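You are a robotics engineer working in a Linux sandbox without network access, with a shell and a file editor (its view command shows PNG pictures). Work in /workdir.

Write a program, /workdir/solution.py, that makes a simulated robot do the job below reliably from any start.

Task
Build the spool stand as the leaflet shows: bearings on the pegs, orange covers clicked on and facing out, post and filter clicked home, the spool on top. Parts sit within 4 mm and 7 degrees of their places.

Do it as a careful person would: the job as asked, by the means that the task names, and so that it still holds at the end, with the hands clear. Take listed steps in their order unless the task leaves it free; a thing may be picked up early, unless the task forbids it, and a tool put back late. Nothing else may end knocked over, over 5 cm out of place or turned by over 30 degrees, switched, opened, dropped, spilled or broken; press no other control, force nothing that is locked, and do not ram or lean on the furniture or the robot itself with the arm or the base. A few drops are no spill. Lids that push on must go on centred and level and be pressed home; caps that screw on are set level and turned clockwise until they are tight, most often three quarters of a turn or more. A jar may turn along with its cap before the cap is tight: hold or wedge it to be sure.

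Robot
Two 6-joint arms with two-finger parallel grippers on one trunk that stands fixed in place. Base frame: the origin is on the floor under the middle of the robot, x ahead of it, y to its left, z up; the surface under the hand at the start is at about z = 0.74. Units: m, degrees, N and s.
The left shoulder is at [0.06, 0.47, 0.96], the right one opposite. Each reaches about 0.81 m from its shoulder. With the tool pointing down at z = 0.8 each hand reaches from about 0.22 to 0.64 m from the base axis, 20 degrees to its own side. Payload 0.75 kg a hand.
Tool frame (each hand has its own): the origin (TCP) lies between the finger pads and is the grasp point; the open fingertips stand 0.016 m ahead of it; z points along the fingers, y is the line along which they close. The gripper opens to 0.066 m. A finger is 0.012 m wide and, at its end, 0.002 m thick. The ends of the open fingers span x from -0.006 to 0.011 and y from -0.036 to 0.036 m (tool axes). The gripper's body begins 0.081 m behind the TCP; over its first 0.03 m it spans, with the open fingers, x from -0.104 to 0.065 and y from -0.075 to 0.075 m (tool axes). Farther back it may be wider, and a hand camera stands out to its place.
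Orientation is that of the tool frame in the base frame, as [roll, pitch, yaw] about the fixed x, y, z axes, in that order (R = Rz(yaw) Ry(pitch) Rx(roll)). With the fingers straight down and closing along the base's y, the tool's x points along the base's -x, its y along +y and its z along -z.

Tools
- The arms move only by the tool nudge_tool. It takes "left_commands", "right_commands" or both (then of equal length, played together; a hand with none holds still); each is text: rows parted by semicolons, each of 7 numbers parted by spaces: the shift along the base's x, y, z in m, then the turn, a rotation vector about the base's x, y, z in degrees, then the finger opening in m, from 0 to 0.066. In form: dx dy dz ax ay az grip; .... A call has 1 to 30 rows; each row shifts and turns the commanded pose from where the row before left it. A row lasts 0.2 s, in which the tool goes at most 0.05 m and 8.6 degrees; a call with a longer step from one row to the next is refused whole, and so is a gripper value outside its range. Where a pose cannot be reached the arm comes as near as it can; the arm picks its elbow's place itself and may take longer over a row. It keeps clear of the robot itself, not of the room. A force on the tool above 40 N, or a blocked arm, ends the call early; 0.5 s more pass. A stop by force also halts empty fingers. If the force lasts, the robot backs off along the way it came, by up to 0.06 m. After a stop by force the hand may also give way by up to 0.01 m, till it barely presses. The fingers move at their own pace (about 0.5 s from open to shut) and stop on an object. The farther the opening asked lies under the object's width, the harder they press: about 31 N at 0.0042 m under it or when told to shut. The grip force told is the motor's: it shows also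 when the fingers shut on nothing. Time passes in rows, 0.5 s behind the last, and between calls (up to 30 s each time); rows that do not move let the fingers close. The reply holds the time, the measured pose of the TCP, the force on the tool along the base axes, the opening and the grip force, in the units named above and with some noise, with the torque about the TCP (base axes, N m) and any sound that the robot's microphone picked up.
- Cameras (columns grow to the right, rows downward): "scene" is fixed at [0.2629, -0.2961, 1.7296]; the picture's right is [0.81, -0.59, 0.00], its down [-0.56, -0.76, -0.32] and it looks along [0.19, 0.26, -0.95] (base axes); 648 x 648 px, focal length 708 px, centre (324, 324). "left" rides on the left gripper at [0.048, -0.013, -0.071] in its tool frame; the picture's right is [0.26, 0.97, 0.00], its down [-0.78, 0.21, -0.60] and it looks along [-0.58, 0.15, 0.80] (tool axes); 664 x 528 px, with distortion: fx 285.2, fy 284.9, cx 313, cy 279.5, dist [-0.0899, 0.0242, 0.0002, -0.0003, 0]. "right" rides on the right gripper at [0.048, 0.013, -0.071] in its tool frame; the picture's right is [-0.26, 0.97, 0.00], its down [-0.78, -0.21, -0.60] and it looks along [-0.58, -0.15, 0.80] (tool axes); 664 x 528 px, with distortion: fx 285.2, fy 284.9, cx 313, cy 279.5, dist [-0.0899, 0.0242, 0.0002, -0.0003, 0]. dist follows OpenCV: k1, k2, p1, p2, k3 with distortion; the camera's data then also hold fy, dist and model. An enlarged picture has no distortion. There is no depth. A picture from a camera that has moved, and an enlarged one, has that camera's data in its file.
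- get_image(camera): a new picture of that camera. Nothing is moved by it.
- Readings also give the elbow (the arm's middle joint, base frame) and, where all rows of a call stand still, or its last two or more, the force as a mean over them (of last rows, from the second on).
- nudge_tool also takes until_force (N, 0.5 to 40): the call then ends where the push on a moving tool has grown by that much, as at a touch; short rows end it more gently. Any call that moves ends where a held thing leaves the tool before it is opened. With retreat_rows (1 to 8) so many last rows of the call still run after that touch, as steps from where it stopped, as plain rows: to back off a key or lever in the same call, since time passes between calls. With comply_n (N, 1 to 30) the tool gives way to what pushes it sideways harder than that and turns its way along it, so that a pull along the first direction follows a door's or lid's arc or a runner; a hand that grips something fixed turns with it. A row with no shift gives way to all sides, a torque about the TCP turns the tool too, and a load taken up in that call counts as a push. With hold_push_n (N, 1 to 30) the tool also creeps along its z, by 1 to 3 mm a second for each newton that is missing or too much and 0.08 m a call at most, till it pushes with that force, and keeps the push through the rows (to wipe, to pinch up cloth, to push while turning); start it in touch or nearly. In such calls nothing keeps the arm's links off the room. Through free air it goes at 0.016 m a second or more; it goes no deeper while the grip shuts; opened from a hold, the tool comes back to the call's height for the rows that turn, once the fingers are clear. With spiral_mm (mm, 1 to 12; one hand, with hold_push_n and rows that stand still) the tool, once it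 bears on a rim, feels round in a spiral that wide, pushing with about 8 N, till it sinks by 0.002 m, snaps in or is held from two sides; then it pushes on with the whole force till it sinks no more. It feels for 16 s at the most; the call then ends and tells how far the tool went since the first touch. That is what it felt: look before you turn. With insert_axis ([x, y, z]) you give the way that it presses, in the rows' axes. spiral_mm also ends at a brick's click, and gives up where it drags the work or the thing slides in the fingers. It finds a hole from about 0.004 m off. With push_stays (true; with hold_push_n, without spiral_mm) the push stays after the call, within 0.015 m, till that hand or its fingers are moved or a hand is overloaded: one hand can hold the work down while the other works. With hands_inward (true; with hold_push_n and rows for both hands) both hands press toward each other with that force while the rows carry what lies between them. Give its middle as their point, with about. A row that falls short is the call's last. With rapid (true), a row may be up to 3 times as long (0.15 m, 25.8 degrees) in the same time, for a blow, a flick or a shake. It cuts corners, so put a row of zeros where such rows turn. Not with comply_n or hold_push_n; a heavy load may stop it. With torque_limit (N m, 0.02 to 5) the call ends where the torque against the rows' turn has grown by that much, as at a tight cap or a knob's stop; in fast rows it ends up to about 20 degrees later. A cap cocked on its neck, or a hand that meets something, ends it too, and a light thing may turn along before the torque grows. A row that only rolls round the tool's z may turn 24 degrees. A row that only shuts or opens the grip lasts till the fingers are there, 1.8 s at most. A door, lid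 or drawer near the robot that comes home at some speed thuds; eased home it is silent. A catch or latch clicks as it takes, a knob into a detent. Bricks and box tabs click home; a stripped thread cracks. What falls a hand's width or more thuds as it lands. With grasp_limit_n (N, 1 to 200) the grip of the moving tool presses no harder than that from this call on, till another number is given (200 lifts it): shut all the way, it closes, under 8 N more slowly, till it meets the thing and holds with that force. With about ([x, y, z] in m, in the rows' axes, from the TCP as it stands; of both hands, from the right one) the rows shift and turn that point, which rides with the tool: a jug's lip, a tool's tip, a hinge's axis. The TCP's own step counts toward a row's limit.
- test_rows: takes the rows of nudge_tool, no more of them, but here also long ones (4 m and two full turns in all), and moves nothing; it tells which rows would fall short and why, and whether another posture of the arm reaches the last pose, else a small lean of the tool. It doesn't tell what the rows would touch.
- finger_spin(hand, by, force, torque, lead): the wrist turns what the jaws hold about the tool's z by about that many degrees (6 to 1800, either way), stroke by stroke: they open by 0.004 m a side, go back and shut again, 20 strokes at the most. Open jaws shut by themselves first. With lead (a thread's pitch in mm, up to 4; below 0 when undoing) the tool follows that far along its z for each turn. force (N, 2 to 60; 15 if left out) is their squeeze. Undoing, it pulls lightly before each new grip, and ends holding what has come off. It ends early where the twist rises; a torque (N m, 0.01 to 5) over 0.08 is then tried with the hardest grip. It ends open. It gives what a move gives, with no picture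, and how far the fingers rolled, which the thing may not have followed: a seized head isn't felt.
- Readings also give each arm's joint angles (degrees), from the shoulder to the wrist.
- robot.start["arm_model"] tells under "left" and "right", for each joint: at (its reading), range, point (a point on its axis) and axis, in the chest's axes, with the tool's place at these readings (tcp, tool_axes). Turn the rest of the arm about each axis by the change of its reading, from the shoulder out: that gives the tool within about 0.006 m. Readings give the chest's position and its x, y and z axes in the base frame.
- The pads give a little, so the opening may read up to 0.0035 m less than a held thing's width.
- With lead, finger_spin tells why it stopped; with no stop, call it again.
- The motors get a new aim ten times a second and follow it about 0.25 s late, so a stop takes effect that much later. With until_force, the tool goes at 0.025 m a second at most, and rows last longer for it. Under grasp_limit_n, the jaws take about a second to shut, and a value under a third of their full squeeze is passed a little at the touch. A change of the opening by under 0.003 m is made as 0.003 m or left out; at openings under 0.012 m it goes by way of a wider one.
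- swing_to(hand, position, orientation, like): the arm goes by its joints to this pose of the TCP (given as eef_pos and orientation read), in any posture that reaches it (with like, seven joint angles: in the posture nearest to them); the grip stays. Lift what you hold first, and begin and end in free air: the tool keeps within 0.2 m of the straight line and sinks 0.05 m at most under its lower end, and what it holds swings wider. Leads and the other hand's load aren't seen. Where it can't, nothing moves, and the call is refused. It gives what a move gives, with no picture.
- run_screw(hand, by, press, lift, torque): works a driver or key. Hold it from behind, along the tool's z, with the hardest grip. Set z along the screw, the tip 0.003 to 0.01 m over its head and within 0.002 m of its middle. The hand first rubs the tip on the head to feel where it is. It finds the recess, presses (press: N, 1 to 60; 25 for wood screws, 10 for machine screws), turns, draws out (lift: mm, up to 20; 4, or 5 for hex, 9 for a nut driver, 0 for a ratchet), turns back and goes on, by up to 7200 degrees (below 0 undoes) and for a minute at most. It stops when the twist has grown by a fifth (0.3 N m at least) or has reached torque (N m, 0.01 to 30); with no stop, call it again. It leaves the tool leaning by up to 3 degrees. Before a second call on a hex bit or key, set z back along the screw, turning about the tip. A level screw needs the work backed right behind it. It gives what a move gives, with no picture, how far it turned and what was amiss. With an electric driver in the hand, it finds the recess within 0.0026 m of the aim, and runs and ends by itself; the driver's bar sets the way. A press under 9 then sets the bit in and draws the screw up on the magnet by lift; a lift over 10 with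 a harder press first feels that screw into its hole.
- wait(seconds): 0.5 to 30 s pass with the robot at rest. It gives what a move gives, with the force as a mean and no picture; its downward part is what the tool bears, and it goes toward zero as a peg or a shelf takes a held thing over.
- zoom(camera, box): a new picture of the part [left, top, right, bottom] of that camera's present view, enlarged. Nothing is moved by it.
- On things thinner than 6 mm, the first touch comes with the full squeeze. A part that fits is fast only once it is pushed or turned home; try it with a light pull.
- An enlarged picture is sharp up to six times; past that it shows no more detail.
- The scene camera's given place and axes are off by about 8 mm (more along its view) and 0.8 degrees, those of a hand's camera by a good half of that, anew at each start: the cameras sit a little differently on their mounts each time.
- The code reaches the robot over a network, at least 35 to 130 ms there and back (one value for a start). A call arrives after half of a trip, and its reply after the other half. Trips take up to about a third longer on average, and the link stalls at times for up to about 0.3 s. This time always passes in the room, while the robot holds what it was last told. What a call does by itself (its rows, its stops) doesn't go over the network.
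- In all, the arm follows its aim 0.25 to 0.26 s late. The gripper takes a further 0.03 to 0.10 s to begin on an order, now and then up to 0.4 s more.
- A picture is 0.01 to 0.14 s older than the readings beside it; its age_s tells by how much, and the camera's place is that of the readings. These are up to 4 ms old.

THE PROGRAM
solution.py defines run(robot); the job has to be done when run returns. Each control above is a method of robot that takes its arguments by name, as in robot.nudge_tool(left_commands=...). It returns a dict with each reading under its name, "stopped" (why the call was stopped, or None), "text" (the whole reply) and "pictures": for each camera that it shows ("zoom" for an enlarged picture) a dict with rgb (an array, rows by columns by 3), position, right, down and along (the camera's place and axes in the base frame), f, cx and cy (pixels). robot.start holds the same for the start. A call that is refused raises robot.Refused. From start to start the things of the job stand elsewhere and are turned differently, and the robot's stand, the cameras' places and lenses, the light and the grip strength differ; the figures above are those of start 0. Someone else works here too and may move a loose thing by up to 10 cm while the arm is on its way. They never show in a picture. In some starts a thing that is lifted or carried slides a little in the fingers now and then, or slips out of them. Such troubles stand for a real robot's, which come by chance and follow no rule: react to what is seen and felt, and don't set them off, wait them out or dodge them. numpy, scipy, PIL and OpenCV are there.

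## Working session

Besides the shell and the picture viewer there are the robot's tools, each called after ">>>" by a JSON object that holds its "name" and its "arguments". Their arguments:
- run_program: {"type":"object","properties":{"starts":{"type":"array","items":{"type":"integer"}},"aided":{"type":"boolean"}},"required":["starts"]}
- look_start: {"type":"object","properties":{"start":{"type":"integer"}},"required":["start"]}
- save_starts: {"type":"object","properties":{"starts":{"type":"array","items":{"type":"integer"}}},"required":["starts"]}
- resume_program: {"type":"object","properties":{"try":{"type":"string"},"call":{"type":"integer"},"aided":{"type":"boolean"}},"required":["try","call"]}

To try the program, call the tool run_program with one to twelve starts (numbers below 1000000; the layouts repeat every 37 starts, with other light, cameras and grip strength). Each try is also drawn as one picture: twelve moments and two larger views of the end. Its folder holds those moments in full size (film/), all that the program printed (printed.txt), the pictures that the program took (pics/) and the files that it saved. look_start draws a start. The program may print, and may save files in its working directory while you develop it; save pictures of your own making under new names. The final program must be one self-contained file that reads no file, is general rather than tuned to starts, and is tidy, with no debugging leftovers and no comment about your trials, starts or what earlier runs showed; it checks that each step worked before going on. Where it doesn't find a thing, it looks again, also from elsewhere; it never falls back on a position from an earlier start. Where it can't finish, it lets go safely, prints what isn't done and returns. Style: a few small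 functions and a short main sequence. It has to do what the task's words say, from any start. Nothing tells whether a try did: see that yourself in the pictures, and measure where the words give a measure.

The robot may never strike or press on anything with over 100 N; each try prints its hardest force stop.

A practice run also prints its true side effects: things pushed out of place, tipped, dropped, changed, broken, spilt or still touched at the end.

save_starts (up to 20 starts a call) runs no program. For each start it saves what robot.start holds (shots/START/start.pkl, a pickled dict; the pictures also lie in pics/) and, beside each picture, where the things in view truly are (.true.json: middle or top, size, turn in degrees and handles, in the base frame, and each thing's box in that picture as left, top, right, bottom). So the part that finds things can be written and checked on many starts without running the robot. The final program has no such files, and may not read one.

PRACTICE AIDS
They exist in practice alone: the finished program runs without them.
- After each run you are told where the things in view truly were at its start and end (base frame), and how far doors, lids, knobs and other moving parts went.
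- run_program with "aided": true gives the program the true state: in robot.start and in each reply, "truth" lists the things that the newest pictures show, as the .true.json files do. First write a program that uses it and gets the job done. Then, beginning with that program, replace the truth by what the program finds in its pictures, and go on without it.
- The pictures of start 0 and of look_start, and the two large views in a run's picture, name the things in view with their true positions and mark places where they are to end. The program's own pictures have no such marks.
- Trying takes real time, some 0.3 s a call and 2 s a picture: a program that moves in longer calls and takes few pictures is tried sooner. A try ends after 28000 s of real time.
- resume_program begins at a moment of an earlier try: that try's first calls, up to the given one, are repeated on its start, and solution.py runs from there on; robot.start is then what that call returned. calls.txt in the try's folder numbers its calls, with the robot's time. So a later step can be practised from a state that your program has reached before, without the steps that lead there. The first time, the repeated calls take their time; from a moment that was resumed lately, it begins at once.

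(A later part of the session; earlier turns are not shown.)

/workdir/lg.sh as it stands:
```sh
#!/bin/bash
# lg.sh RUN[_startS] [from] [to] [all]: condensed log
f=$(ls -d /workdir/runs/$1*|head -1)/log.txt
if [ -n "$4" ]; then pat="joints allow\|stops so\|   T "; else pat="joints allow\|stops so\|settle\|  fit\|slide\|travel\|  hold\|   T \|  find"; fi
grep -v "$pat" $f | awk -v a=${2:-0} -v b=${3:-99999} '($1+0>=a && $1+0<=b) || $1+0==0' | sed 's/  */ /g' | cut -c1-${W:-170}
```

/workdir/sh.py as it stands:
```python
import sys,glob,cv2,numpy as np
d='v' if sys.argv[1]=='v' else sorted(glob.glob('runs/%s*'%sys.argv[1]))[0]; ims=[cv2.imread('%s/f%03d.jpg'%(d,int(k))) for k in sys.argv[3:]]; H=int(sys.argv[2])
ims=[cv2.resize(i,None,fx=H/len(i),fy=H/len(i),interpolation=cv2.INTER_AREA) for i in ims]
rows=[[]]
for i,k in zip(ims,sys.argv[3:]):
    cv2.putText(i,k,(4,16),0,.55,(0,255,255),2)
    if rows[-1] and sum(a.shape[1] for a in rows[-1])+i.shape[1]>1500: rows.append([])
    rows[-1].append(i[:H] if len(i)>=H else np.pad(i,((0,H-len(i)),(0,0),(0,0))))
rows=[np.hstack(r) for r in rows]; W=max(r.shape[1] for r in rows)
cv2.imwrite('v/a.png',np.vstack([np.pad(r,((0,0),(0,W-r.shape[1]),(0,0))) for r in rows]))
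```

>>> {"name": "run_program", "arguments": {"starts": [0,2,5,7,9,13], "aided": true}}

```text
start 0: the program ran to its end; ended at 1413 s after 990 calls; force stops 0; side effects: none; picture: runs/029_start0/film.png
truly, at the start (base frame, m): stand base middle [0.531, -0.173, 0.756], turned -180.0 degrees; roller frame middle [0.403, -0.016, 0.75], turned -68.0 degrees; ball bearing middle [0.494, 0.248, 0.755], turned -96.0 degrees; ball bearing middle [0.489, 0.196, 0.755], turned -96.0 degrees; roller frame middle [0.367, 0.158, 0.75], turned -85.0 degrees; ball bearing middle [0.484, 0.144, 0.755], turned -96.0 degrees; ball bearing middle [0.478, 0.092, 0.755], turned -96.0 degrees; small spool middle [0.506, -0.36, 0.817], turned 8.0 degrees; frame cover middle [0.36, 0.328, 0.744], turned -129.0 degrees; frame cover middle [0.581, 0.099, 0.744], turned -58.0 degrees; guide post middle [0.277, -0.291, 0.78], turned -121.0 degrees; dust filter middle [0.352, -0.311, 0.751], turned 4.0 degrees; bearing rack middle [0.486, 0.17, 0.748], turned -96.0 degrees; post holder middle [0.277, -0.291, 0.749], turned -121.0 degrees; spool chock middle [0.506, -0.36, 0.75], turned -82.0 degrees
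truly, at the end (base frame, m): stand base middle [0.543, -0.158, 0.756], turned 174.0 degrees; roller frame middle [0.561, -0.182, 0.779], turned 84.0 degrees; ball bearing middle [0.523, -0.138, 0.789], turned -99.0 degrees; ball bearing middle [0.515, -0.217, 0.789], turned 100.0 degrees; roller frame middle [0.52, -0.178, 0.779], turned -96.0 degrees; ball bearing middle [0.559, -0.222, 0.789], turned -86.0 degrees; ball bearing middle [0.567, -0.143, 0.789], turned -94.0 degrees; small spool middle [0.541, -0.18, 0.859], turned 97.0 degrees; frame cover middle [0.51, -0.177, 0.788], turned -96.0 degrees; frame cover middle [0.572, -0.183, 0.788], turned -96.0 degrees; guide post middle [0.551, -0.085, 0.79], turned -6.0 degrees; dust filter middle [0.551, -0.085, 0.831], turned 177.0 degrees; post holder middle [0.277, -0.29, 0.749], turned -121.0 degrees; red tape gun middle [0.414, 0.549, 0.769], turned 10.0 degrees; spool chock middle [0.506, -0.36, 0.75], turned -82.0 degrees; bearing rack middle [0.488, 0.169, 0.748], turned -95.0 degrees
The spool stand is built.

start 2: the program ran to its end; ended at 1978 s after 1284 calls; force stops 0; side effects: ss filter is still touched; picture: runs/029_start2/film.png
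truly, at the start (base frame, m): stand base middle [0.514, -0.238, 0.756], turned 97.0 degrees; roller frame middle [0.574, -0.04, 0.75], turned 105.0 degrees; ball bearing middle [0.419, 0.12, 0.755], turned -86.0 degrees; ball bearing middle [0.423, 0.069, 0.755], turned -86.0 degrees; roller frame middle [0.461, 0.246, 0.75], turned -86.0 degrees; ball bearing middle [0.427, 0.017, 0.755], turned -86.0 degrees; ball bearing middle [0.431, -0.035, 0.755], turned -86.0 degrees; small spool middle [0.575, -0.397, 0.817], turned -18.0 degrees; frame cover middle [0.338, -0.242, 0.744], turned -30.0 degrees; frame cover middle [0.325, 0.073, 0.744], turned -92.0 degrees; guide post middle [0.34, -0.359, 0.78], turned -127.0 degrees; dust filter middle [0.394, -0.517, 0.751], turned 115.0 degrees; post holder middle [0.34, -0.359, 0.749], turned -127.0 degrees; spool chock middle [0.575, -0.397, 0.75], turned -108.0 degrees; bearing rack middle [0.425, 0.043, 0.748], turned -86.0 degrees
truly, at the end (base frame, m): stand base middle [0.544, -0.235, 0.761], turned 100.0 degrees; roller frame middle [0.527, -0.259, 0.785], turned 10.0 degrees; ball bearing middle [0.559, -0.21, 0.793], turned 10.0 degrees; ball bearing middle [0.481, -0.224, 0.797], turned -169.0 degrees; roller frame middle [0.52, -0.219, 0.785], turned -170.0 degrees; ball bearing middle [0.567, -0.253, 0.792], turned -172.0 degrees; ball bearing middle [0.489, -0.268, 0.797], turned 6.0 degrees; small spool middle [0.575, -0.397, 0.817], turned -18.0 degrees; frame cover middle [0.53, -0.269, 0.794], turned 10.0 degrees; frame cover middle [0.518, -0.208, 0.794], turned 10.0 degrees; guide post middle [0.618, -0.221, 0.791], turned -80.0 degrees; dust filter middle [0.621, -0.22, 0.833], turned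 -80.0 degrees; spool chock middle [0.575, -0.397, 0.75], turned -108.0 degrees; leaflet middle [0.829, -0.132, 0.873], turned -79.0 degrees; bearing rack middle [0.426, 0.041, 0.748], turned -85.0 degrees; post holder middle [0.34, -0.359, 0.749], turned -127.0 degrees
truly, parts that move: brown carton right bottom flap turns from 90 (shut) to 0 (open) degrees: -0 at the start, -0 to -0 on the way, -0 at the end; brown carton back bottom flap turns from 90 (shut) to 0 (open) degrees: 0 at the start, 0 to 0 on the way, 0 at the end
Trying again: the grip on the frame missed.
Trying again: the post does not snap in.
Trying again: the post does not snap in.
RuntimeError('dev stop')

start 5: the program ran to its end; ended at 1198 s after 828 calls; force stops 0; side effects: none; picture: runs/029_start5/film.png
truly, at the start (base frame, m): stand base middle [0.446, -0.138, 0.756], turned -82.0 degrees; roller frame middle [0.379, 0.032, 0.75], turned 50.0 degrees; ball bearing middle [0.525, 0.211, 0.755], turned -87.0 degrees; ball bearing middle [0.527, 0.159, 0.755], turned -87.0 degrees; roller frame middle [0.505, 0.332, 0.75], turned -69.0 degrees; ball bearing middle [0.53, 0.107, 0.755], turned -87.0 degrees; ball bearing middle [0.533, 0.055, 0.755], turned -87.0 degrees; small spool middle [0.46, -0.284, 0.817], turned -10.0 degrees; frame cover middle [0.285, -0.007, 0.744], turned 86.0 degrees; frame cover middle [0.304, 0.187, 0.744], turned -23.0 degrees; guide post middle [0.313, -0.287, 0.78], turned -87.0 degrees; dust filter middle [0.373, -0.431, 0.751], turned 101.0 degrees; bearing rack middle [0.529, 0.133, 0.748], turned -87.0 degrees; post holder middle [0.313, -0.287, 0.749], turned -87.0 degrees; spool chock middle [0.46, -0.284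, 0.75], turned -100.0 degrees
truly, at the end (base frame, m): stand base middle [0.447, -0.14, 0.756], turned -82.0 degrees; roller frame middle [0.466, -0.116, 0.779], turned -172.0 degrees; ball bearing middle [0.432, -0.164, 0.789], turned -176.0 degrees; ball bearing middle [0.321, 0.047, 0.743], turned 63.0 degrees; roller frame middle [0.472, -0.157, 0.779], turned 8.0 degrees; ball bearing middle [0.512, -0.153, 0.789], turned 10.0 degrees; ball bearing middle [0.505, -0.11, 0.789], turned 7.0 degrees; small spool middle [0.46, -0.284, 0.817], turned -10.0 degrees; frame cover middle [0.284, -0.008, 0.744], turned 88.0 degrees; frame cover middle [0.473, -0.167, 0.788], turned 8.0 degrees; guide post middle [0.313, -0.287, 0.78], turned -87.0 degrees; dust filter middle [0.373, -0.431, 0.751], turned 101.0 degrees; bearing rack middle [0.527, 0.135, 0.748], turned -87.0 degrees; post holder middle [0.313, -0.287, 0.749], turned -87.0 degrees; spool chock middle [0.46, -0.284, 0.75], turned -100.0 degrees
Trying again: the bearing is not where it should be.
Trying again: the bearing does not go in.
Trying again: the left arm was stopped: stopped in row 11 (left hand): the held thing left the tool; the commanded pose is now the measured one.
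RuntimeError('dev stop')

start 7: the program ran to its end; ended at 402 s after 174 calls; force stops 0; side effects: ss frame1 is still touched; picture: runs/029_start7/film.png
truly, at the start (base frame, m): stand base middle [0.349, -0.263, 0.756], turned 8.0 degrees; roller frame middle [0.392, -0.044, 0.75], turned -87.0 degrees; ball bearing middle [0.466, 0.035, 0.755], turned -85.0 degrees; ball bearing middle [0.471, -0.017, 0.755], turned -85.0 degrees; roller frame middle [0.406, 0.135, 0.75], turned -30.0 degrees; ball bearing middle [0.475, -0.069, 0.755], turned -85.0 degrees; ball bearing middle [0.48, -0.121, 0.755], turned -85.0 degrees; small spool middle [0.431, -0.471, 0.817], turned -6.0 degrees; frame cover middle [0.509, -0.277, 0.744], turned -104.0 degrees; frame cover middle [0.282, -0.059, 0.744], turned 120.0 degrees; guide post middle [0.3, -0.445, 0.78], turned -76.0 degrees; dust filter middle [0.55, -0.49, 0.751], turned -27.0 degrees; spool chock middle [0.431, -0.471, 0.75], turned -96.0 degrees; post holder middle [0.3, -0.445, 0.749], turned -76.0 degrees; bearing rack middle [0.473, -0.043, 0.748], turned -85.0 degrees; leaflet middle [0.76, -0.262, 0.873], turned -72.0 degrees
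truly, at the end (base frame, m): stand base middle [0.349, -0.263, 0.756], turned 8.0 degrees; roller frame middle [0.392, -0.044, 0.75], turned -87.0 degrees; ball bearing middle [0.466, 0.035, 0.755], turned -85.0 degrees; ball bearing middle [0.471, -0.017, 0.755], turned -85.0 degrees; roller frame middle [0.367, -0.239, 0.802], turned 98.0 degrees; ball bearing middle [0.475, -0.069, 0.755], turned -85.0 degrees; ball bearing middle [0.48, -0.121, 0.755], turned -85.0 degrees; small spool middle [0.431, -0.471, 0.817], turned -6.0 degrees; frame cover middle [0.509, -0.277, 0.744], turned -104.0 degrees; frame cover middle [0.282, -0.059, 0.744], turned 120.0 degrees; guide post middle [0.3, -0.445, 0.78], turned -76.0 degrees; dust filter middle [0.55, -0.49, 0.751], turned -27.0 degrees; post holder middle [0.3, -0.445, 0.749], turned -76.0 degrees; bearing rack middle [0.473, -0.043, 0.748], turned -85.0 degrees; spool chock middle [0.431, -0.471, 0.75], turned -96.0 degrees; red tape gun middle [0.414, 0.399, 0.769], turned 10.0 degrees
truly, parts that move: brown carton right bottom flap turns from 90 (shut) to 0 (open) degrees: -0 at the start, -0 to -0 on the way, -0 at the end; brown carton right wall turns from 90 (shut) to 0 (open) degrees: 2 at the start, 2 to 2 on the way, 2 at the end; brown carton right top flap turns from 90 (shut) to 0 (open) degrees: -0 at the start, -0 to -0 on the way, -0 at the end; brown carton back top flap turns from 90 (shut) to 0 (open) degrees: 0 at the start, 0 to 0 on the way, 0 at the end
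Trying again: a filter is not in sight.
Trying again: the base is not where it was.
Trying again: the base is not where it was.
RuntimeError('dev stop')

start 9: the program ran to its end; ended at 1548 s after 1012 calls; force stops 0; side effects: none; picture: runs/029_start9/film.png
truly, at the start (base frame, m): stand base middle [0.473, -0.193, 0.756], turned -121.0 degrees; roller frame middle [0.655, 0.148, 0.75], turned 94.0 degrees; ball bearing middle [0.498, 0.134, 0.755], turned -89.0 degrees; ball bearing middle [0.498, 0.082, 0.755], turned -89.0 degrees; roller frame middle [0.384, 0.046, 0.75], turned 12.0 degrees; ball bearing middle [0.499, 0.03, 0.755], turned -89.0 degrees; ball bearing middle [0.5, -0.022, 0.755], turned -89.0 degrees; small spool middle [0.515, -0.355, 0.817], turned 1.0 degrees; frame cover middle [0.314, -0.087, 0.744], turned -80.0 degrees; frame cover middle [0.412, 0.277, 0.744], turned 11.0 degrees; guide post middle [0.268, -0.203, 0.78], turned -83.0 degrees; dust filter middle [0.309, -0.44, 0.751], turned 102.0 degrees; post holder middle [0.268, -0.203, 0.749], turned -83.0 degrees; spool chock middle [0.515, -0.355, 0.75], turned -90.0 degrees; bearing rack middle [0.499, 0.056, 0.748], turned -89.0 degrees; leaflet middle [0.734, -0.224, 0.873], turned -92.0 degrees
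truly, at the end (base frame, m): stand base middle [0.473, -0.191, 0.756], turned -121.0 degrees; roller frame middle [0.503, -0.185, 0.779], turned 149.0 degrees; ball bearing middle [0.446, -0.201, 0.789], turned -36.0 degrees; ball bearing middle [0.515, -0.243, 0.789], turned 152.0 degrees; roller frame middle [0.482, -0.221, 0.779], turned -31.0 degrees; ball bearing middle [0.47, -0.163, 0.789], turned -31.0 degrees; ball bearing middle [0.538, -0.205, 0.789], turned -32.0 degrees; small spool middle [0.492, -0.203, 0.859], turned 147.0 degrees; frame cover middle [0.508, -0.176, 0.788], turned -31.0 degrees; frame cover middle [0.476, -0.229, 0.788], turned 149.0 degrees; guide post middle [0.41, -0.153, 0.79], turned -122.0 degrees; dust filter middle [0.41, -0.153, 0.831], turned -121.0 degrees; red tape gun middle [0.414, 0.499, 0.769], turned 10.0 degrees; post holder middle [0.268, -0.203, 0.749], turned -83.0 degrees; spool chock middle [0.515, -0.355, 0.75], turned -90.0 degrees; brown carton right bottom flap middle [0.287, 0.705, 0.744], turned to -0.0 degrees (shut 90.0, open 0.0)
truly, parts that move: brown carton right bottom flap turns from 90 (shut) to 0 (open) degrees: -0 at the start, -0 to -0 on the way, -0 at the end
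Trying again: the grip on the frame missed.
The spool stand is built.

start 13: the program ran to its end; ended at 1566 s after 1100 calls; force stops 0; side effects: none; picture: runs/029_start13/film.png
truly, at the start (base frame, m): stand base middle [0.419, -0.113, 0.756], turned 3.0 degrees; roller frame middle [0.593, -0.109, 0.75], turned 171.0 degrees; ball bearing middle [0.553, 0.228, 0.755], turned -69.0 degrees; ball bearing middle [0.572, 0.179, 0.755], turned -69.0 degrees; roller frame middle [0.441, 0.356, 0.75], turned 176.0 degrees; ball bearing middle [0.59, 0.131, 0.755], turned -69.0 degrees; ball bearing middle [0.609, 0.082, 0.755], turned -69.0 degrees; small spool middle [0.44, -0.345, 0.817], turned -9.0 degrees; frame cover middle [0.378, 0.026, 0.744], turned -177.0 degrees; frame cover middle [0.435, 0.215, 0.744], turned 94.0 degrees; guide post middle [0.279, -0.243, 0.78], turned -72.0 degrees; dust filter middle [0.282, -0.335, 0.751], turned 57.0 degrees; bearing rack middle [0.581, 0.155, 0.748], turned -69.0 degrees; post holder middle [0.279, -0.243, 0.749], turned -72.0 degrees; spool chock middle [0.44, -0.345, 0.75], turned -99.0 degrees; red tape gun middle [0.414, 0.549, 0.769], turned 10.0 degrees
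truly, at the end (base frame, m): stand base middle [0.42, -0.116, 0.756], turned 3.0 degrees; roller frame middle [0.398, -0.094, 0.779], turned -87.0 degrees; ball bearing middle [0.443, -0.132, 0.789], turned -85.0 degrees; ball bearing middle [0.439, -0.052, 0.789], turned -84.0 degrees; roller frame middle [0.439, -0.092, 0.779], turned 93.0 degrees; ball bearing middle [0.394, -0.054, 0.789], turned 90.0 degrees; ball bearing middle [0.399, -0.134, 0.789], turned -90.0 degrees; small spool middle [0.419, -0.093, 0.859], turned -86.0 degrees; frame cover middle [0.388, -0.095, 0.788], turned 93.0 degrees; frame cover middle [0.45, -0.091, 0.788], turned 93.0 degrees; guide post middle [0.424, -0.189, 0.79], turned -177.0 degrees; dust filter middle [0.424, -0.189, 0.831], turned -177.0 degrees; bearing rack middle [0.579, 0.155, 0.748], turned -69.0 degrees; post holder middle [0.279, -0.243, 0.749], turned -72.0 degrees; spool chock middle [0.44, -0.345, 0.75], turned -99.0 degrees; leaflet middle [0.776, -0.178, 0.873], turned -87.0 degrees
Trying again: the frame has not stayed in its seat.
The spool stand is built.
```

```bash
cd /workdir; awk 'NR%4==0' /tmp/mon.txt | head -30; for d in runs/029_*; do echo "== $d"; grep -h "DONE\|TROUBLE\|dev stop\|Error\|SET DOWN" $d/log.txt | sed 's/  */ /g' | cut -c1-130 | awk '/DONE/{printf "%s:%s ",$4,$1;next}{print ""; print}'; echo; done
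```

```text
09:00:00 1712 4.19 1.39 0.81 9/152 6753 13
09:04:00 1128 0.58 1.66 1.14 1/152 6783 13
09:08:00 1238 0.45 0.98 0.98 2/153 6812 13
09:12:00 1275 0.92 0.95 0.97 2/153 6840 13
09:16:00 1061 0.59 0.74 0.88 2/149 6883 11
09:20:00 1071 0.53 0.60 0.79 6/147 6911 11
09:24:00 1070 0.37 0.46 0.68 3/147 6939 11
09:28:00 1073 0.44 0.45 0.63 2/149 6970 11
09:32:01 1081 0.64 0.53 0.62 1/149 6998 11
09:36:01 948 0.62 0.58 0.62 3/145 7040 9
09:40:01 840 0.27 0.50 0.59 2/141 7082 7
09:44:01 545 0.24 0.37 0.52 1/132 7135 3
09:48:01 521 0.14 0.20 0.40 2/131 7164 3
09:52:01 527 0.13 0.13 0.32 2/132 7194 3
== runs/029_start0
0:84 1:155 2:245 3:336 4:442 5:556 6:668 7:767 8:834 9:947 10:988 
== runs/029_start13
0:87 
 172 77 TROUBLE the frame has not stayed in its seat < check_seated < mount
1:243 2:344 3:441 4:558 5:640 6:795 7:878 8:956 9:1053 10:1100 
1100 267 TROUBLE the left arm has no free way < travel < g

== runs/029_start2
0:87 
 100 67 TROUBLE the grip on the frame missed < take < pick
1:215 2:325 3:437 4:521 5:648 6:770 7:873 
 946 238 TROUBLE the post does not snap in < press < place

1047 269 TROUBLE the post does not snap in < press < place
8:1171 
1282 327 TROUBLE the filter does not snap in < press < place

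1284 327 dev stop

== runs/029_start5
0:90 1:161 2:262 
 315 117 TROUBLE the bearing is not where it should be < gauge < g
3:467 4:549 5:673 
 812 230 TROUBLE the bearing does not go in < start_in < g

 822 230 TROUBLE the left arm was stopped: stopped in row 11 (left hand): the held thing left the tool; the commanded pose is now 

 826 230 TROUBLE the bearing has slipped in the left hand < send < send

 828 230 dev stop

== runs/029_start7

 20 62 TROUBLE a filter is not in sight < take_stock < persist

 106 102 TROUBLE the base is not where it was < sight_stand < offer

 139 128 TROUBLE the base is not where it was < sight_stand < offer

 172 142 TROUBLE the base is not where it was < sight_stand < offer

 174 142 dev stop

== runs/029_start9
0:94 
 111 66 TROUBLE the grip on the frame missed < take < pick
1:246 2:339 3:436 4:512 5:615 6:723 7:824 8:889 9:953 10:1009 
```

```bash
cd /workdir && free -m | head -2; W=230 ./lg.sh 029_start7 96 106 all; W=200 ./lg.sh 029_start7 130 139 all | tail -5; grep SURVEY runs/029_start7/log.txt | cut -c1-420
```

```text
               total        used        free      shared  buff/cache   available
Mem:            3984         311        3728          13         137        3673
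 96 101 grip right 0 14.5 F [-0.9 0.5 -0.5]
 97 101 grip left 62 61.8 F [-5.8 4.2 1.9]
 98 101 slide left [421.2 73.5 915.1] miss [-0.9 1.3 -0.8 -0. 0.1 0.3] F [-0.9 0. -7.2]
 99 101 travel left [ 290. 400. 1040.] miss [ 0.8 -2.1 -1.1 0.1 -0. 0.1] q [ 18. -24. 118. -1. 83. 18.]
 100 101 fit f010 fra 0.48 fra[-1. -0.4 -0.1 1.8 1.3 2. ]
 100 101 hold right at [2.4 4.9 7.5] z [ 0. -1. -0.] y [-0. 0. -1.] w 15 tw 0
 100 101 route frame 0.8 1 at [2.4 4.9 7.5] z [ 0. -1. -0.] y [-0. 0. -1.] w 15 tw 0 => None
 101 101 travel right [ 361.6 -239.7 865.2] miss [ 0. -4.3 -4.4 -0.1 0.6 -0.2] q [ 36. 15. 110. 2. 56. -65.]
 102 102 fit f011 bas 0.95 fra 0.71 bas[-0.8 -0.3 0. 0. -0. 0. ] fra[-0.2 0.2 0.5 -2.3 -0.7 -0. ] R[-0.1 -0.4 0.9 -0.5 0. 0. ]
 104 102 travel left [354. 71.8 962.7] miss [-0.1 1. 1.5 0.2 -0.2 0. ] q [ 38. 27. 125. 136. 78. 18.]
 105 102 slide right [ 360.7 -240. 818.8] miss [-0.8 1.3 -2. -0.3 0.3 -0.1] F [2.5 0.6 4.6]
 106 102 fit f012 bas 0.09 L[-0.6 -0.1 2.7 0.2 -0.1 -0.2]
 106 102 TROUBLE the base is not where it was < sight_stand < offer
 135 128 fit f014 bas 0.95 fra 0.69 bas[-1.2 -0.7 0. 0. -0. 0.1] fra[-0.1 0.2 0. -1.1 0.1 0.1] R[-0.3 -0.4 1.3 -0.4 0.1 0. ]
 137 128 travel left [354.9 71.8 962.6] miss [ 2.5 -0.5 3.4 0.2 -0. -0.1] q [ 37. 27. 124. 136. 77. 19.]
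 138 128 slide right [ 361.8 -239.9 818.7] miss [-1.1 -0.3 0.2 0.1 -0.1 0.1] F [0.8 0.3 4.5]
 139 128 fit f015 bas 0.07 L[-1. -7. 2.8 -0.5 0. -0.7]
 139 128 TROUBLE the base is not where it was < sight_stand < offer
  20    62 SURVEY base[ 349. -267.  758.] choc[ 430. -479.  750.] spoo[ 430. -479.  817.] leaf[ 773. -271.  872.] rack[479. -47. 746.] fram[412. 133. 750.] fram[395. -47. 750.] cove[ 512. -284.  744.] cove[284. -61. 745.] bear[472.  33. 756.] bear[476. -20. 756.] bear[480. -71. 756.] bear[ 485. -126.  756.] hold[ 297. -449.  750.] post[ 297. -449.  780.]
  62    94 SURVEY base[ 348. -267.  758.] choc[ 430. -479.  750.] spoo[ 428. -479.  817.] leaf[ 773. -271.  872.] rack[477. -48. 746.] fram[410. 132. 750.] fram[394. -47. 750.] cove[ 511. -285.  744.] cove[283. -61. 745.] bear[471.  31. 756.] bear[476. -23. 756.] bear[478. -72. 756.] bear[ 483. -125.  756.] hold[ 297. -449.  750.] post[ 296. -449.  780.] filt[ 549. -500.  751.]
 133   127 SURVEY base[ 349. -266.  758.] choc[ 430. -479.  750.] spoo[ 429. -479.  817.] leaf[ 773. -271.  872.] rack[478. -47. 746.] fram[ 289. -401. 1022.] fram[395. -47. 750.] cove[ 512. -283.  744.] cove[284. -61. 745.] bear[471.  32. 756.] bear[476. -22. 756.] bear[479. -71. 756.] hold[ 297. -449.  750.] post[ 297. -449.  780.] filt[ 551. -500.  751.] bear[474. -21. 759.]
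 166   141 SURVEY base[ 350. -266.  758.] choc[ 430. -479.  750.] spoo[ 430. -479.  817.] leaf[ 773. -271.  872.] rack[479. -47. 746.] fram[ 287. -402. 1023.] fram[395. -47. 750.] cove[ 512. -283.  744.] cove[284. -61. 745.] bear[472.  32. 756.] bear[480. -71. 756.] hold[ 297. -449.  750.] post[ 297. -449.  780.] filt[ 551. -499.  751.] bear[475. -21. 759.] bear[ 485. -123.  756.]
```

```bash
cd /workdir && python3 sh.py 029_start7 420 12 15 10 11
```

```text
(no output)
```

View /workdir/v/a.png

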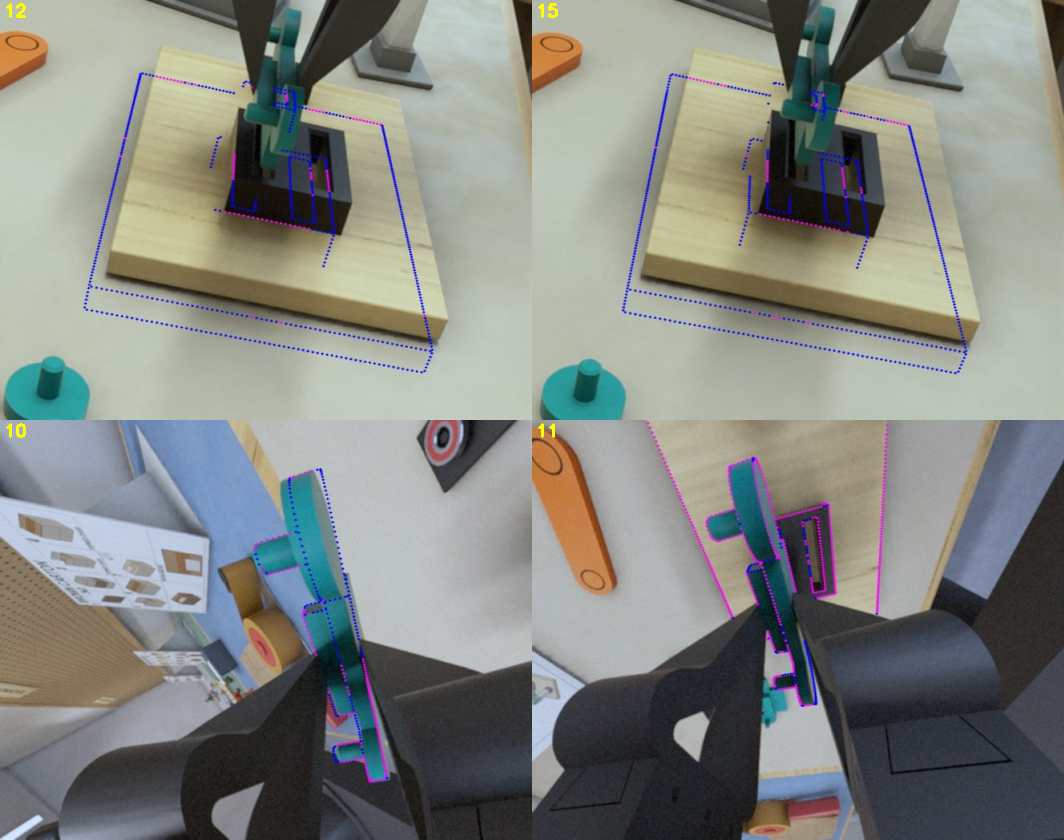

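```bash
cd /workdir && W=150 ./lg.sh 029_start2 873 947 all | grep -v "fit\|settle"; grep "T stand base\|T guide post" runs/029_start2/log.txt | cut -c1-120 | tail -8; W=130 ./lg.sh 029_start2 1095 1171 all | grep -v "fit\|settle" | tail -22
```

```text
 873 219 slide right [ 503.3 -264.6 854.5] miss [-1.6 0.1 -0.7 0. 0.1 0.1] F [ 1. 0.7 -7.1]
 873 219 DONE 7 cover
 873 219 route post 1.7 1 at [-0. -0.9 60.6] z [-0. -0.3 -1. ] y [ 1. -0. 0.] w 22 tw 0 => None
 874 219 travel right [ 334.9 -350.4 854.4] miss [ 1.2 0.6 -0.7 0.3 0.1 -0. ] q [ 32. 1. 134. -21. 41. 84.]
 876 219 slide right [ 341. -355.5 827.4] miss [-1.6 -1.2 -2.3 -0.4 0.4 0.2] F [1.8 1.9 5.4]
 881 220 slide right [ 346.1 -358.4 806.2] miss [ 0.2 1. -0.5 0.2 -0.2 0.2] F [-2.6 -0.4 4.2]
 886 220 grip right 0 21.0 F [4.4 3. 0.4]
 887 220 slide right [ 346.4 -358.5 825.8] miss [0.3 0.4 1. 0.1 0.2 0.2] F [-1.2 -0.1 -8.2]
 888 220 slide right [ 346.7 -358.1 861.8] miss [-0.5 -1.5 -1.8 0. -0. 0.1] F [-0.7 0. -7.3]
 889 220 hold right at [ 0. -2.5 62.3] z [ 0. -0.2 -1. ] y [1. 0. 0.] w 22 tw 0
 889 220 route post 0.7 1 at [ 0. -2.5 62.3] z [ 0. -0.2 -1. ] y [1. 0. 0.] w 22 tw 0 => None
 890 220 travel right [ 594.4 -226.8 885.5] miss [ 2.8 -2.4 2.6 -0. -0.4 -0.7] q [26. 44. 56. -4. 68. 21.]
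 892 221 travel left [ 407.3 -119.2 941.7] miss [-4.3 -4.5 7.2 -0.6 0.3 -0.4] q [ 73. 52. 64. -105. 54. -63.]
 893 221 slide right [ 592.9 -226.6 839.5] miss [-1. 0.4 0.4 -0.2 0.1 0.5] F [3.5 1.2 4.5]
 896 223 MISS [ 1.4 3.7 23.6 1.9 -0.2 0.7] tilt 2 0
 897 223 slide right [ 593.7 -227. 832.6] miss [-1.5 -0.6 -2.1 0. 0.2 0.3] F [20.9 9. -3.9]
 903 224 MISS [ 0.1 -1.7 19. -1.1 -0.2 0.1] tilt 1 0
 904 224 slide right [ 594. -227.2 832.5] miss [-0.5 0.1 -0.9 -0.1 0.2 -0.1] F [-14.1 -6.3 0.7]
 906 225 MISS [-0.2 0.7 16.2 0.4 0.1 -0.3] tilt 0 0
 910 226 MISS [ 0.7 -0.8 14.8 -0. 0.1 -0.4] tilt 0 0
 914 227 MISS [ 0.9 0.8 12.3 1.6 -0.4 -0. ] tilt 2 0
 918 228 MISS [-0.4 0.4 10. 1.6 0. -0.1] tilt 2 0
 922 229 MISS [ 0.3 -0.5 9.8 1.7 -0.4 0.3] tilt 2 0
 923 229 slide right [ 592.6 -226.4 822.4] miss [ 0.3 0.2 3.6 -0. -0.2 0.3] F [15.6 6.8 0.1]
 925 230 MISS [ 0.2 -0.8 10.1 -1.3 0.7 -0.3] tilt 2 0
 926 230 slide right [ 593.7 -227.1 818.1] miss [ 0.3 -0.2 0.7 0.2 -0.2 -0.3] F [-13.9 -7.3 3.1]
 928 231 MISS [-0.1 0.2 2.6 0. -0.2 -0.1] tilt 0 0
 929 231 slide right [ 593.9 -226.9 814. ] miss [ 0.2 0.3 3.4 0.2 -0.2 -0.1] F [-0.8 -0.7 9.6]
 931 232 MISS [ 0.2 -0.7 0.8 0.4 -0.5 0.6] tilt 1 0
 932 232 slide right [ 593.1 -226.4 810.7] miss [ 1.7 0.1 6.7 -0.1 -0.2 0.3] F [ 5.4 1.5 13.4]
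 934 234 MISS [-0.8 -1.4 0. 0.6 0.9 -1.4] tilt 1 0
 935 234 slide right [ 592.7 -226.6 807.3] miss [ 2.7 0. 10. 0.1 -0.5 -0.2] F [6.2 4.7 6.9]
 937 235 MISS [ 0.4 -0.1 0.7 2.6 -0.9 1.4] tilt 3 0
 938 235 slide right [ 592.6 -226.5 802.5] miss [ 3. 0.1 14.2 0.3 -0.6 0. ] F [5.5 2.9 8.6]
 940 236 MISS [-0.4 -1.3 -1. 2.3 0.4 0.1] tilt 2 0
 941 236 slide right [ 591.8 -226.4 799.8] miss [ 4.6 -0.1 16.2 0.3 -1.4 0.2] F [ 2.7 0.5 14.3]
 943 237 MISS [ 0.4 0.9 1.5 5.2 -0.5 -0.2] tilt 5 0
 944 237 slide right [ 591.8 -226.7 792.8] miss [ 8.2 1.2 22.5 0.4 -1.9 -0. ] F [-7.5 -3.5 25.7]
 946 238 MISS [ 0.5 0.5 2.1 5.5 0.2 -0.6] tilt 5 0
 946 238 TROUBLE the post does not snap in < press < place
 947 238 slide right [ 596.6 -226.5 834.6] miss [-0. 1.5 -0. 0.3 0. -0. ] F [14.7 8.1 -6.1]
 946   238    T stand base [ 516. -239.  762.] 97.0 3 [0.74, 0.783]
 946   238    T guide post [ 593. -229.  792.] -83.0 7 [0.757, 0.827]
1047   269    T stand base [ 528. -236.  757.] 98.0 0 [0.74, 0.773]
1047   269    T guide post [ 603. -225.  791.] -82.0 4 [0.756, 0.826]
1282   327    T stand base [ 544. -235.  761.] 100.0 3 [0.74, 0.783]
1282   327    T guide post [ 618. -221.  791.] -80.0 3 [0.756, 0.825]
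1284   327    T stand base [ 544. -235.  761.] 100.0 3 [0.74, 0.783]
1284   327    T guide post [ 618. -221.  791.] -80.0 3 [0.756, 0.825]
1145 291 MISS [-0.2 0.3 5.1 0.3 0.1 -0.1] tilt 0 0
1146 291 slide right [ 604.9 -221.6 816.7] miss [ 0. -0.2 -0. -0.1 -0.3 0. ] F [12.7 6.9 7.6]
1148 292 MISS [-0.2 -0.2 -1.6 -0.5 0.1 0. ] tilt 1 0
1149 292 slide right [ 605.2 -221.7 816.1] miss [-0.4 -0.4 0.9 0.2 -0.2 0.2] F [-17.1 -8. 1.1]
1151 293 MISS [-0.1 0.3 -1.3 -0.1 -0.2 0.2] tilt 0 0
1152 293 slide right [ 605. -221.6 812.2] miss [ 0.6 0.3 4.3 0.2 -0.2 -0.1] F [-12.3 -6.6 5.9]
1154 294 MISS [ 0.2 -0.2 -1.6 0. 0.1 -0.2] tilt 0 0
1155 294 slide right [ 605.5 -221.5 808.2] miss [ 1.4 0.7 8. 0.2 -0.5 -0.1] F [-1.8 0.2 13.8]
1157 295 MISS [ 0.4 0.3 -1.4 1.8 -0.1 -0. ] tilt 2 0
1158 295 slide right [ 605.3 -221.5 803.7] miss [ 1.9 0.7 12.5 0.4 -0.8 0.1] F [7.2 3.5 7.7]
1160 296 MISS [ 0.5 0.6 -2.1 2.9 0.4 -0. ] tilt 3 0
1161 296 slide right [ 605.3 -221.7 800.2] miss [ 2.6 0.9 15.3 0.4 -1. -0.1] F [ 4.3 2.1 10.2]
1163 297 MISS [ 0.6 0.6 2. 3.8 -0.1 0.1] tilt 4 0
1164 297 > heard: snap
1164 297 slide right [ 604.6 -221.9 791.7] miss [ 6.2 1.5 22.2 0.4 -1.8 0.1] F [-7.8 -2.8 26.1]
1166 299 MISS [ 0.3 0.2 0.9 1.6 -0.1 -0. ] tilt 2 0
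1167 299 slide right [ 611.3 -220.3 814. ] miss [-0.3 0.3 0.1 -0.2 -0.1 0.2] F [ 5. 1.6 -3.2]
1168 299 grip right 30 30.0 F [2.3 1.5 0.9]
1169 299 slide right [ 589.5 -223.9 853.4] miss [-0.2 -0. -1.6 0.2 -0.3 -0.1] F [14.8 7.1 -6. ]
1171 300 MISS [ 0.3 0.2 0.9 -0.1 -0.2 0.2] tilt 0 0
1171 300 DONE 8 post
1171 305 route filter 8.7 1 at [-13. 0. 20.] z [1. 0. 0.] y [ 0. -1. 0.] w 25 tw 0 => at [ 0. 7.4 -4.6] z [-0. -0.3 1. ] y [ 1. -0
```

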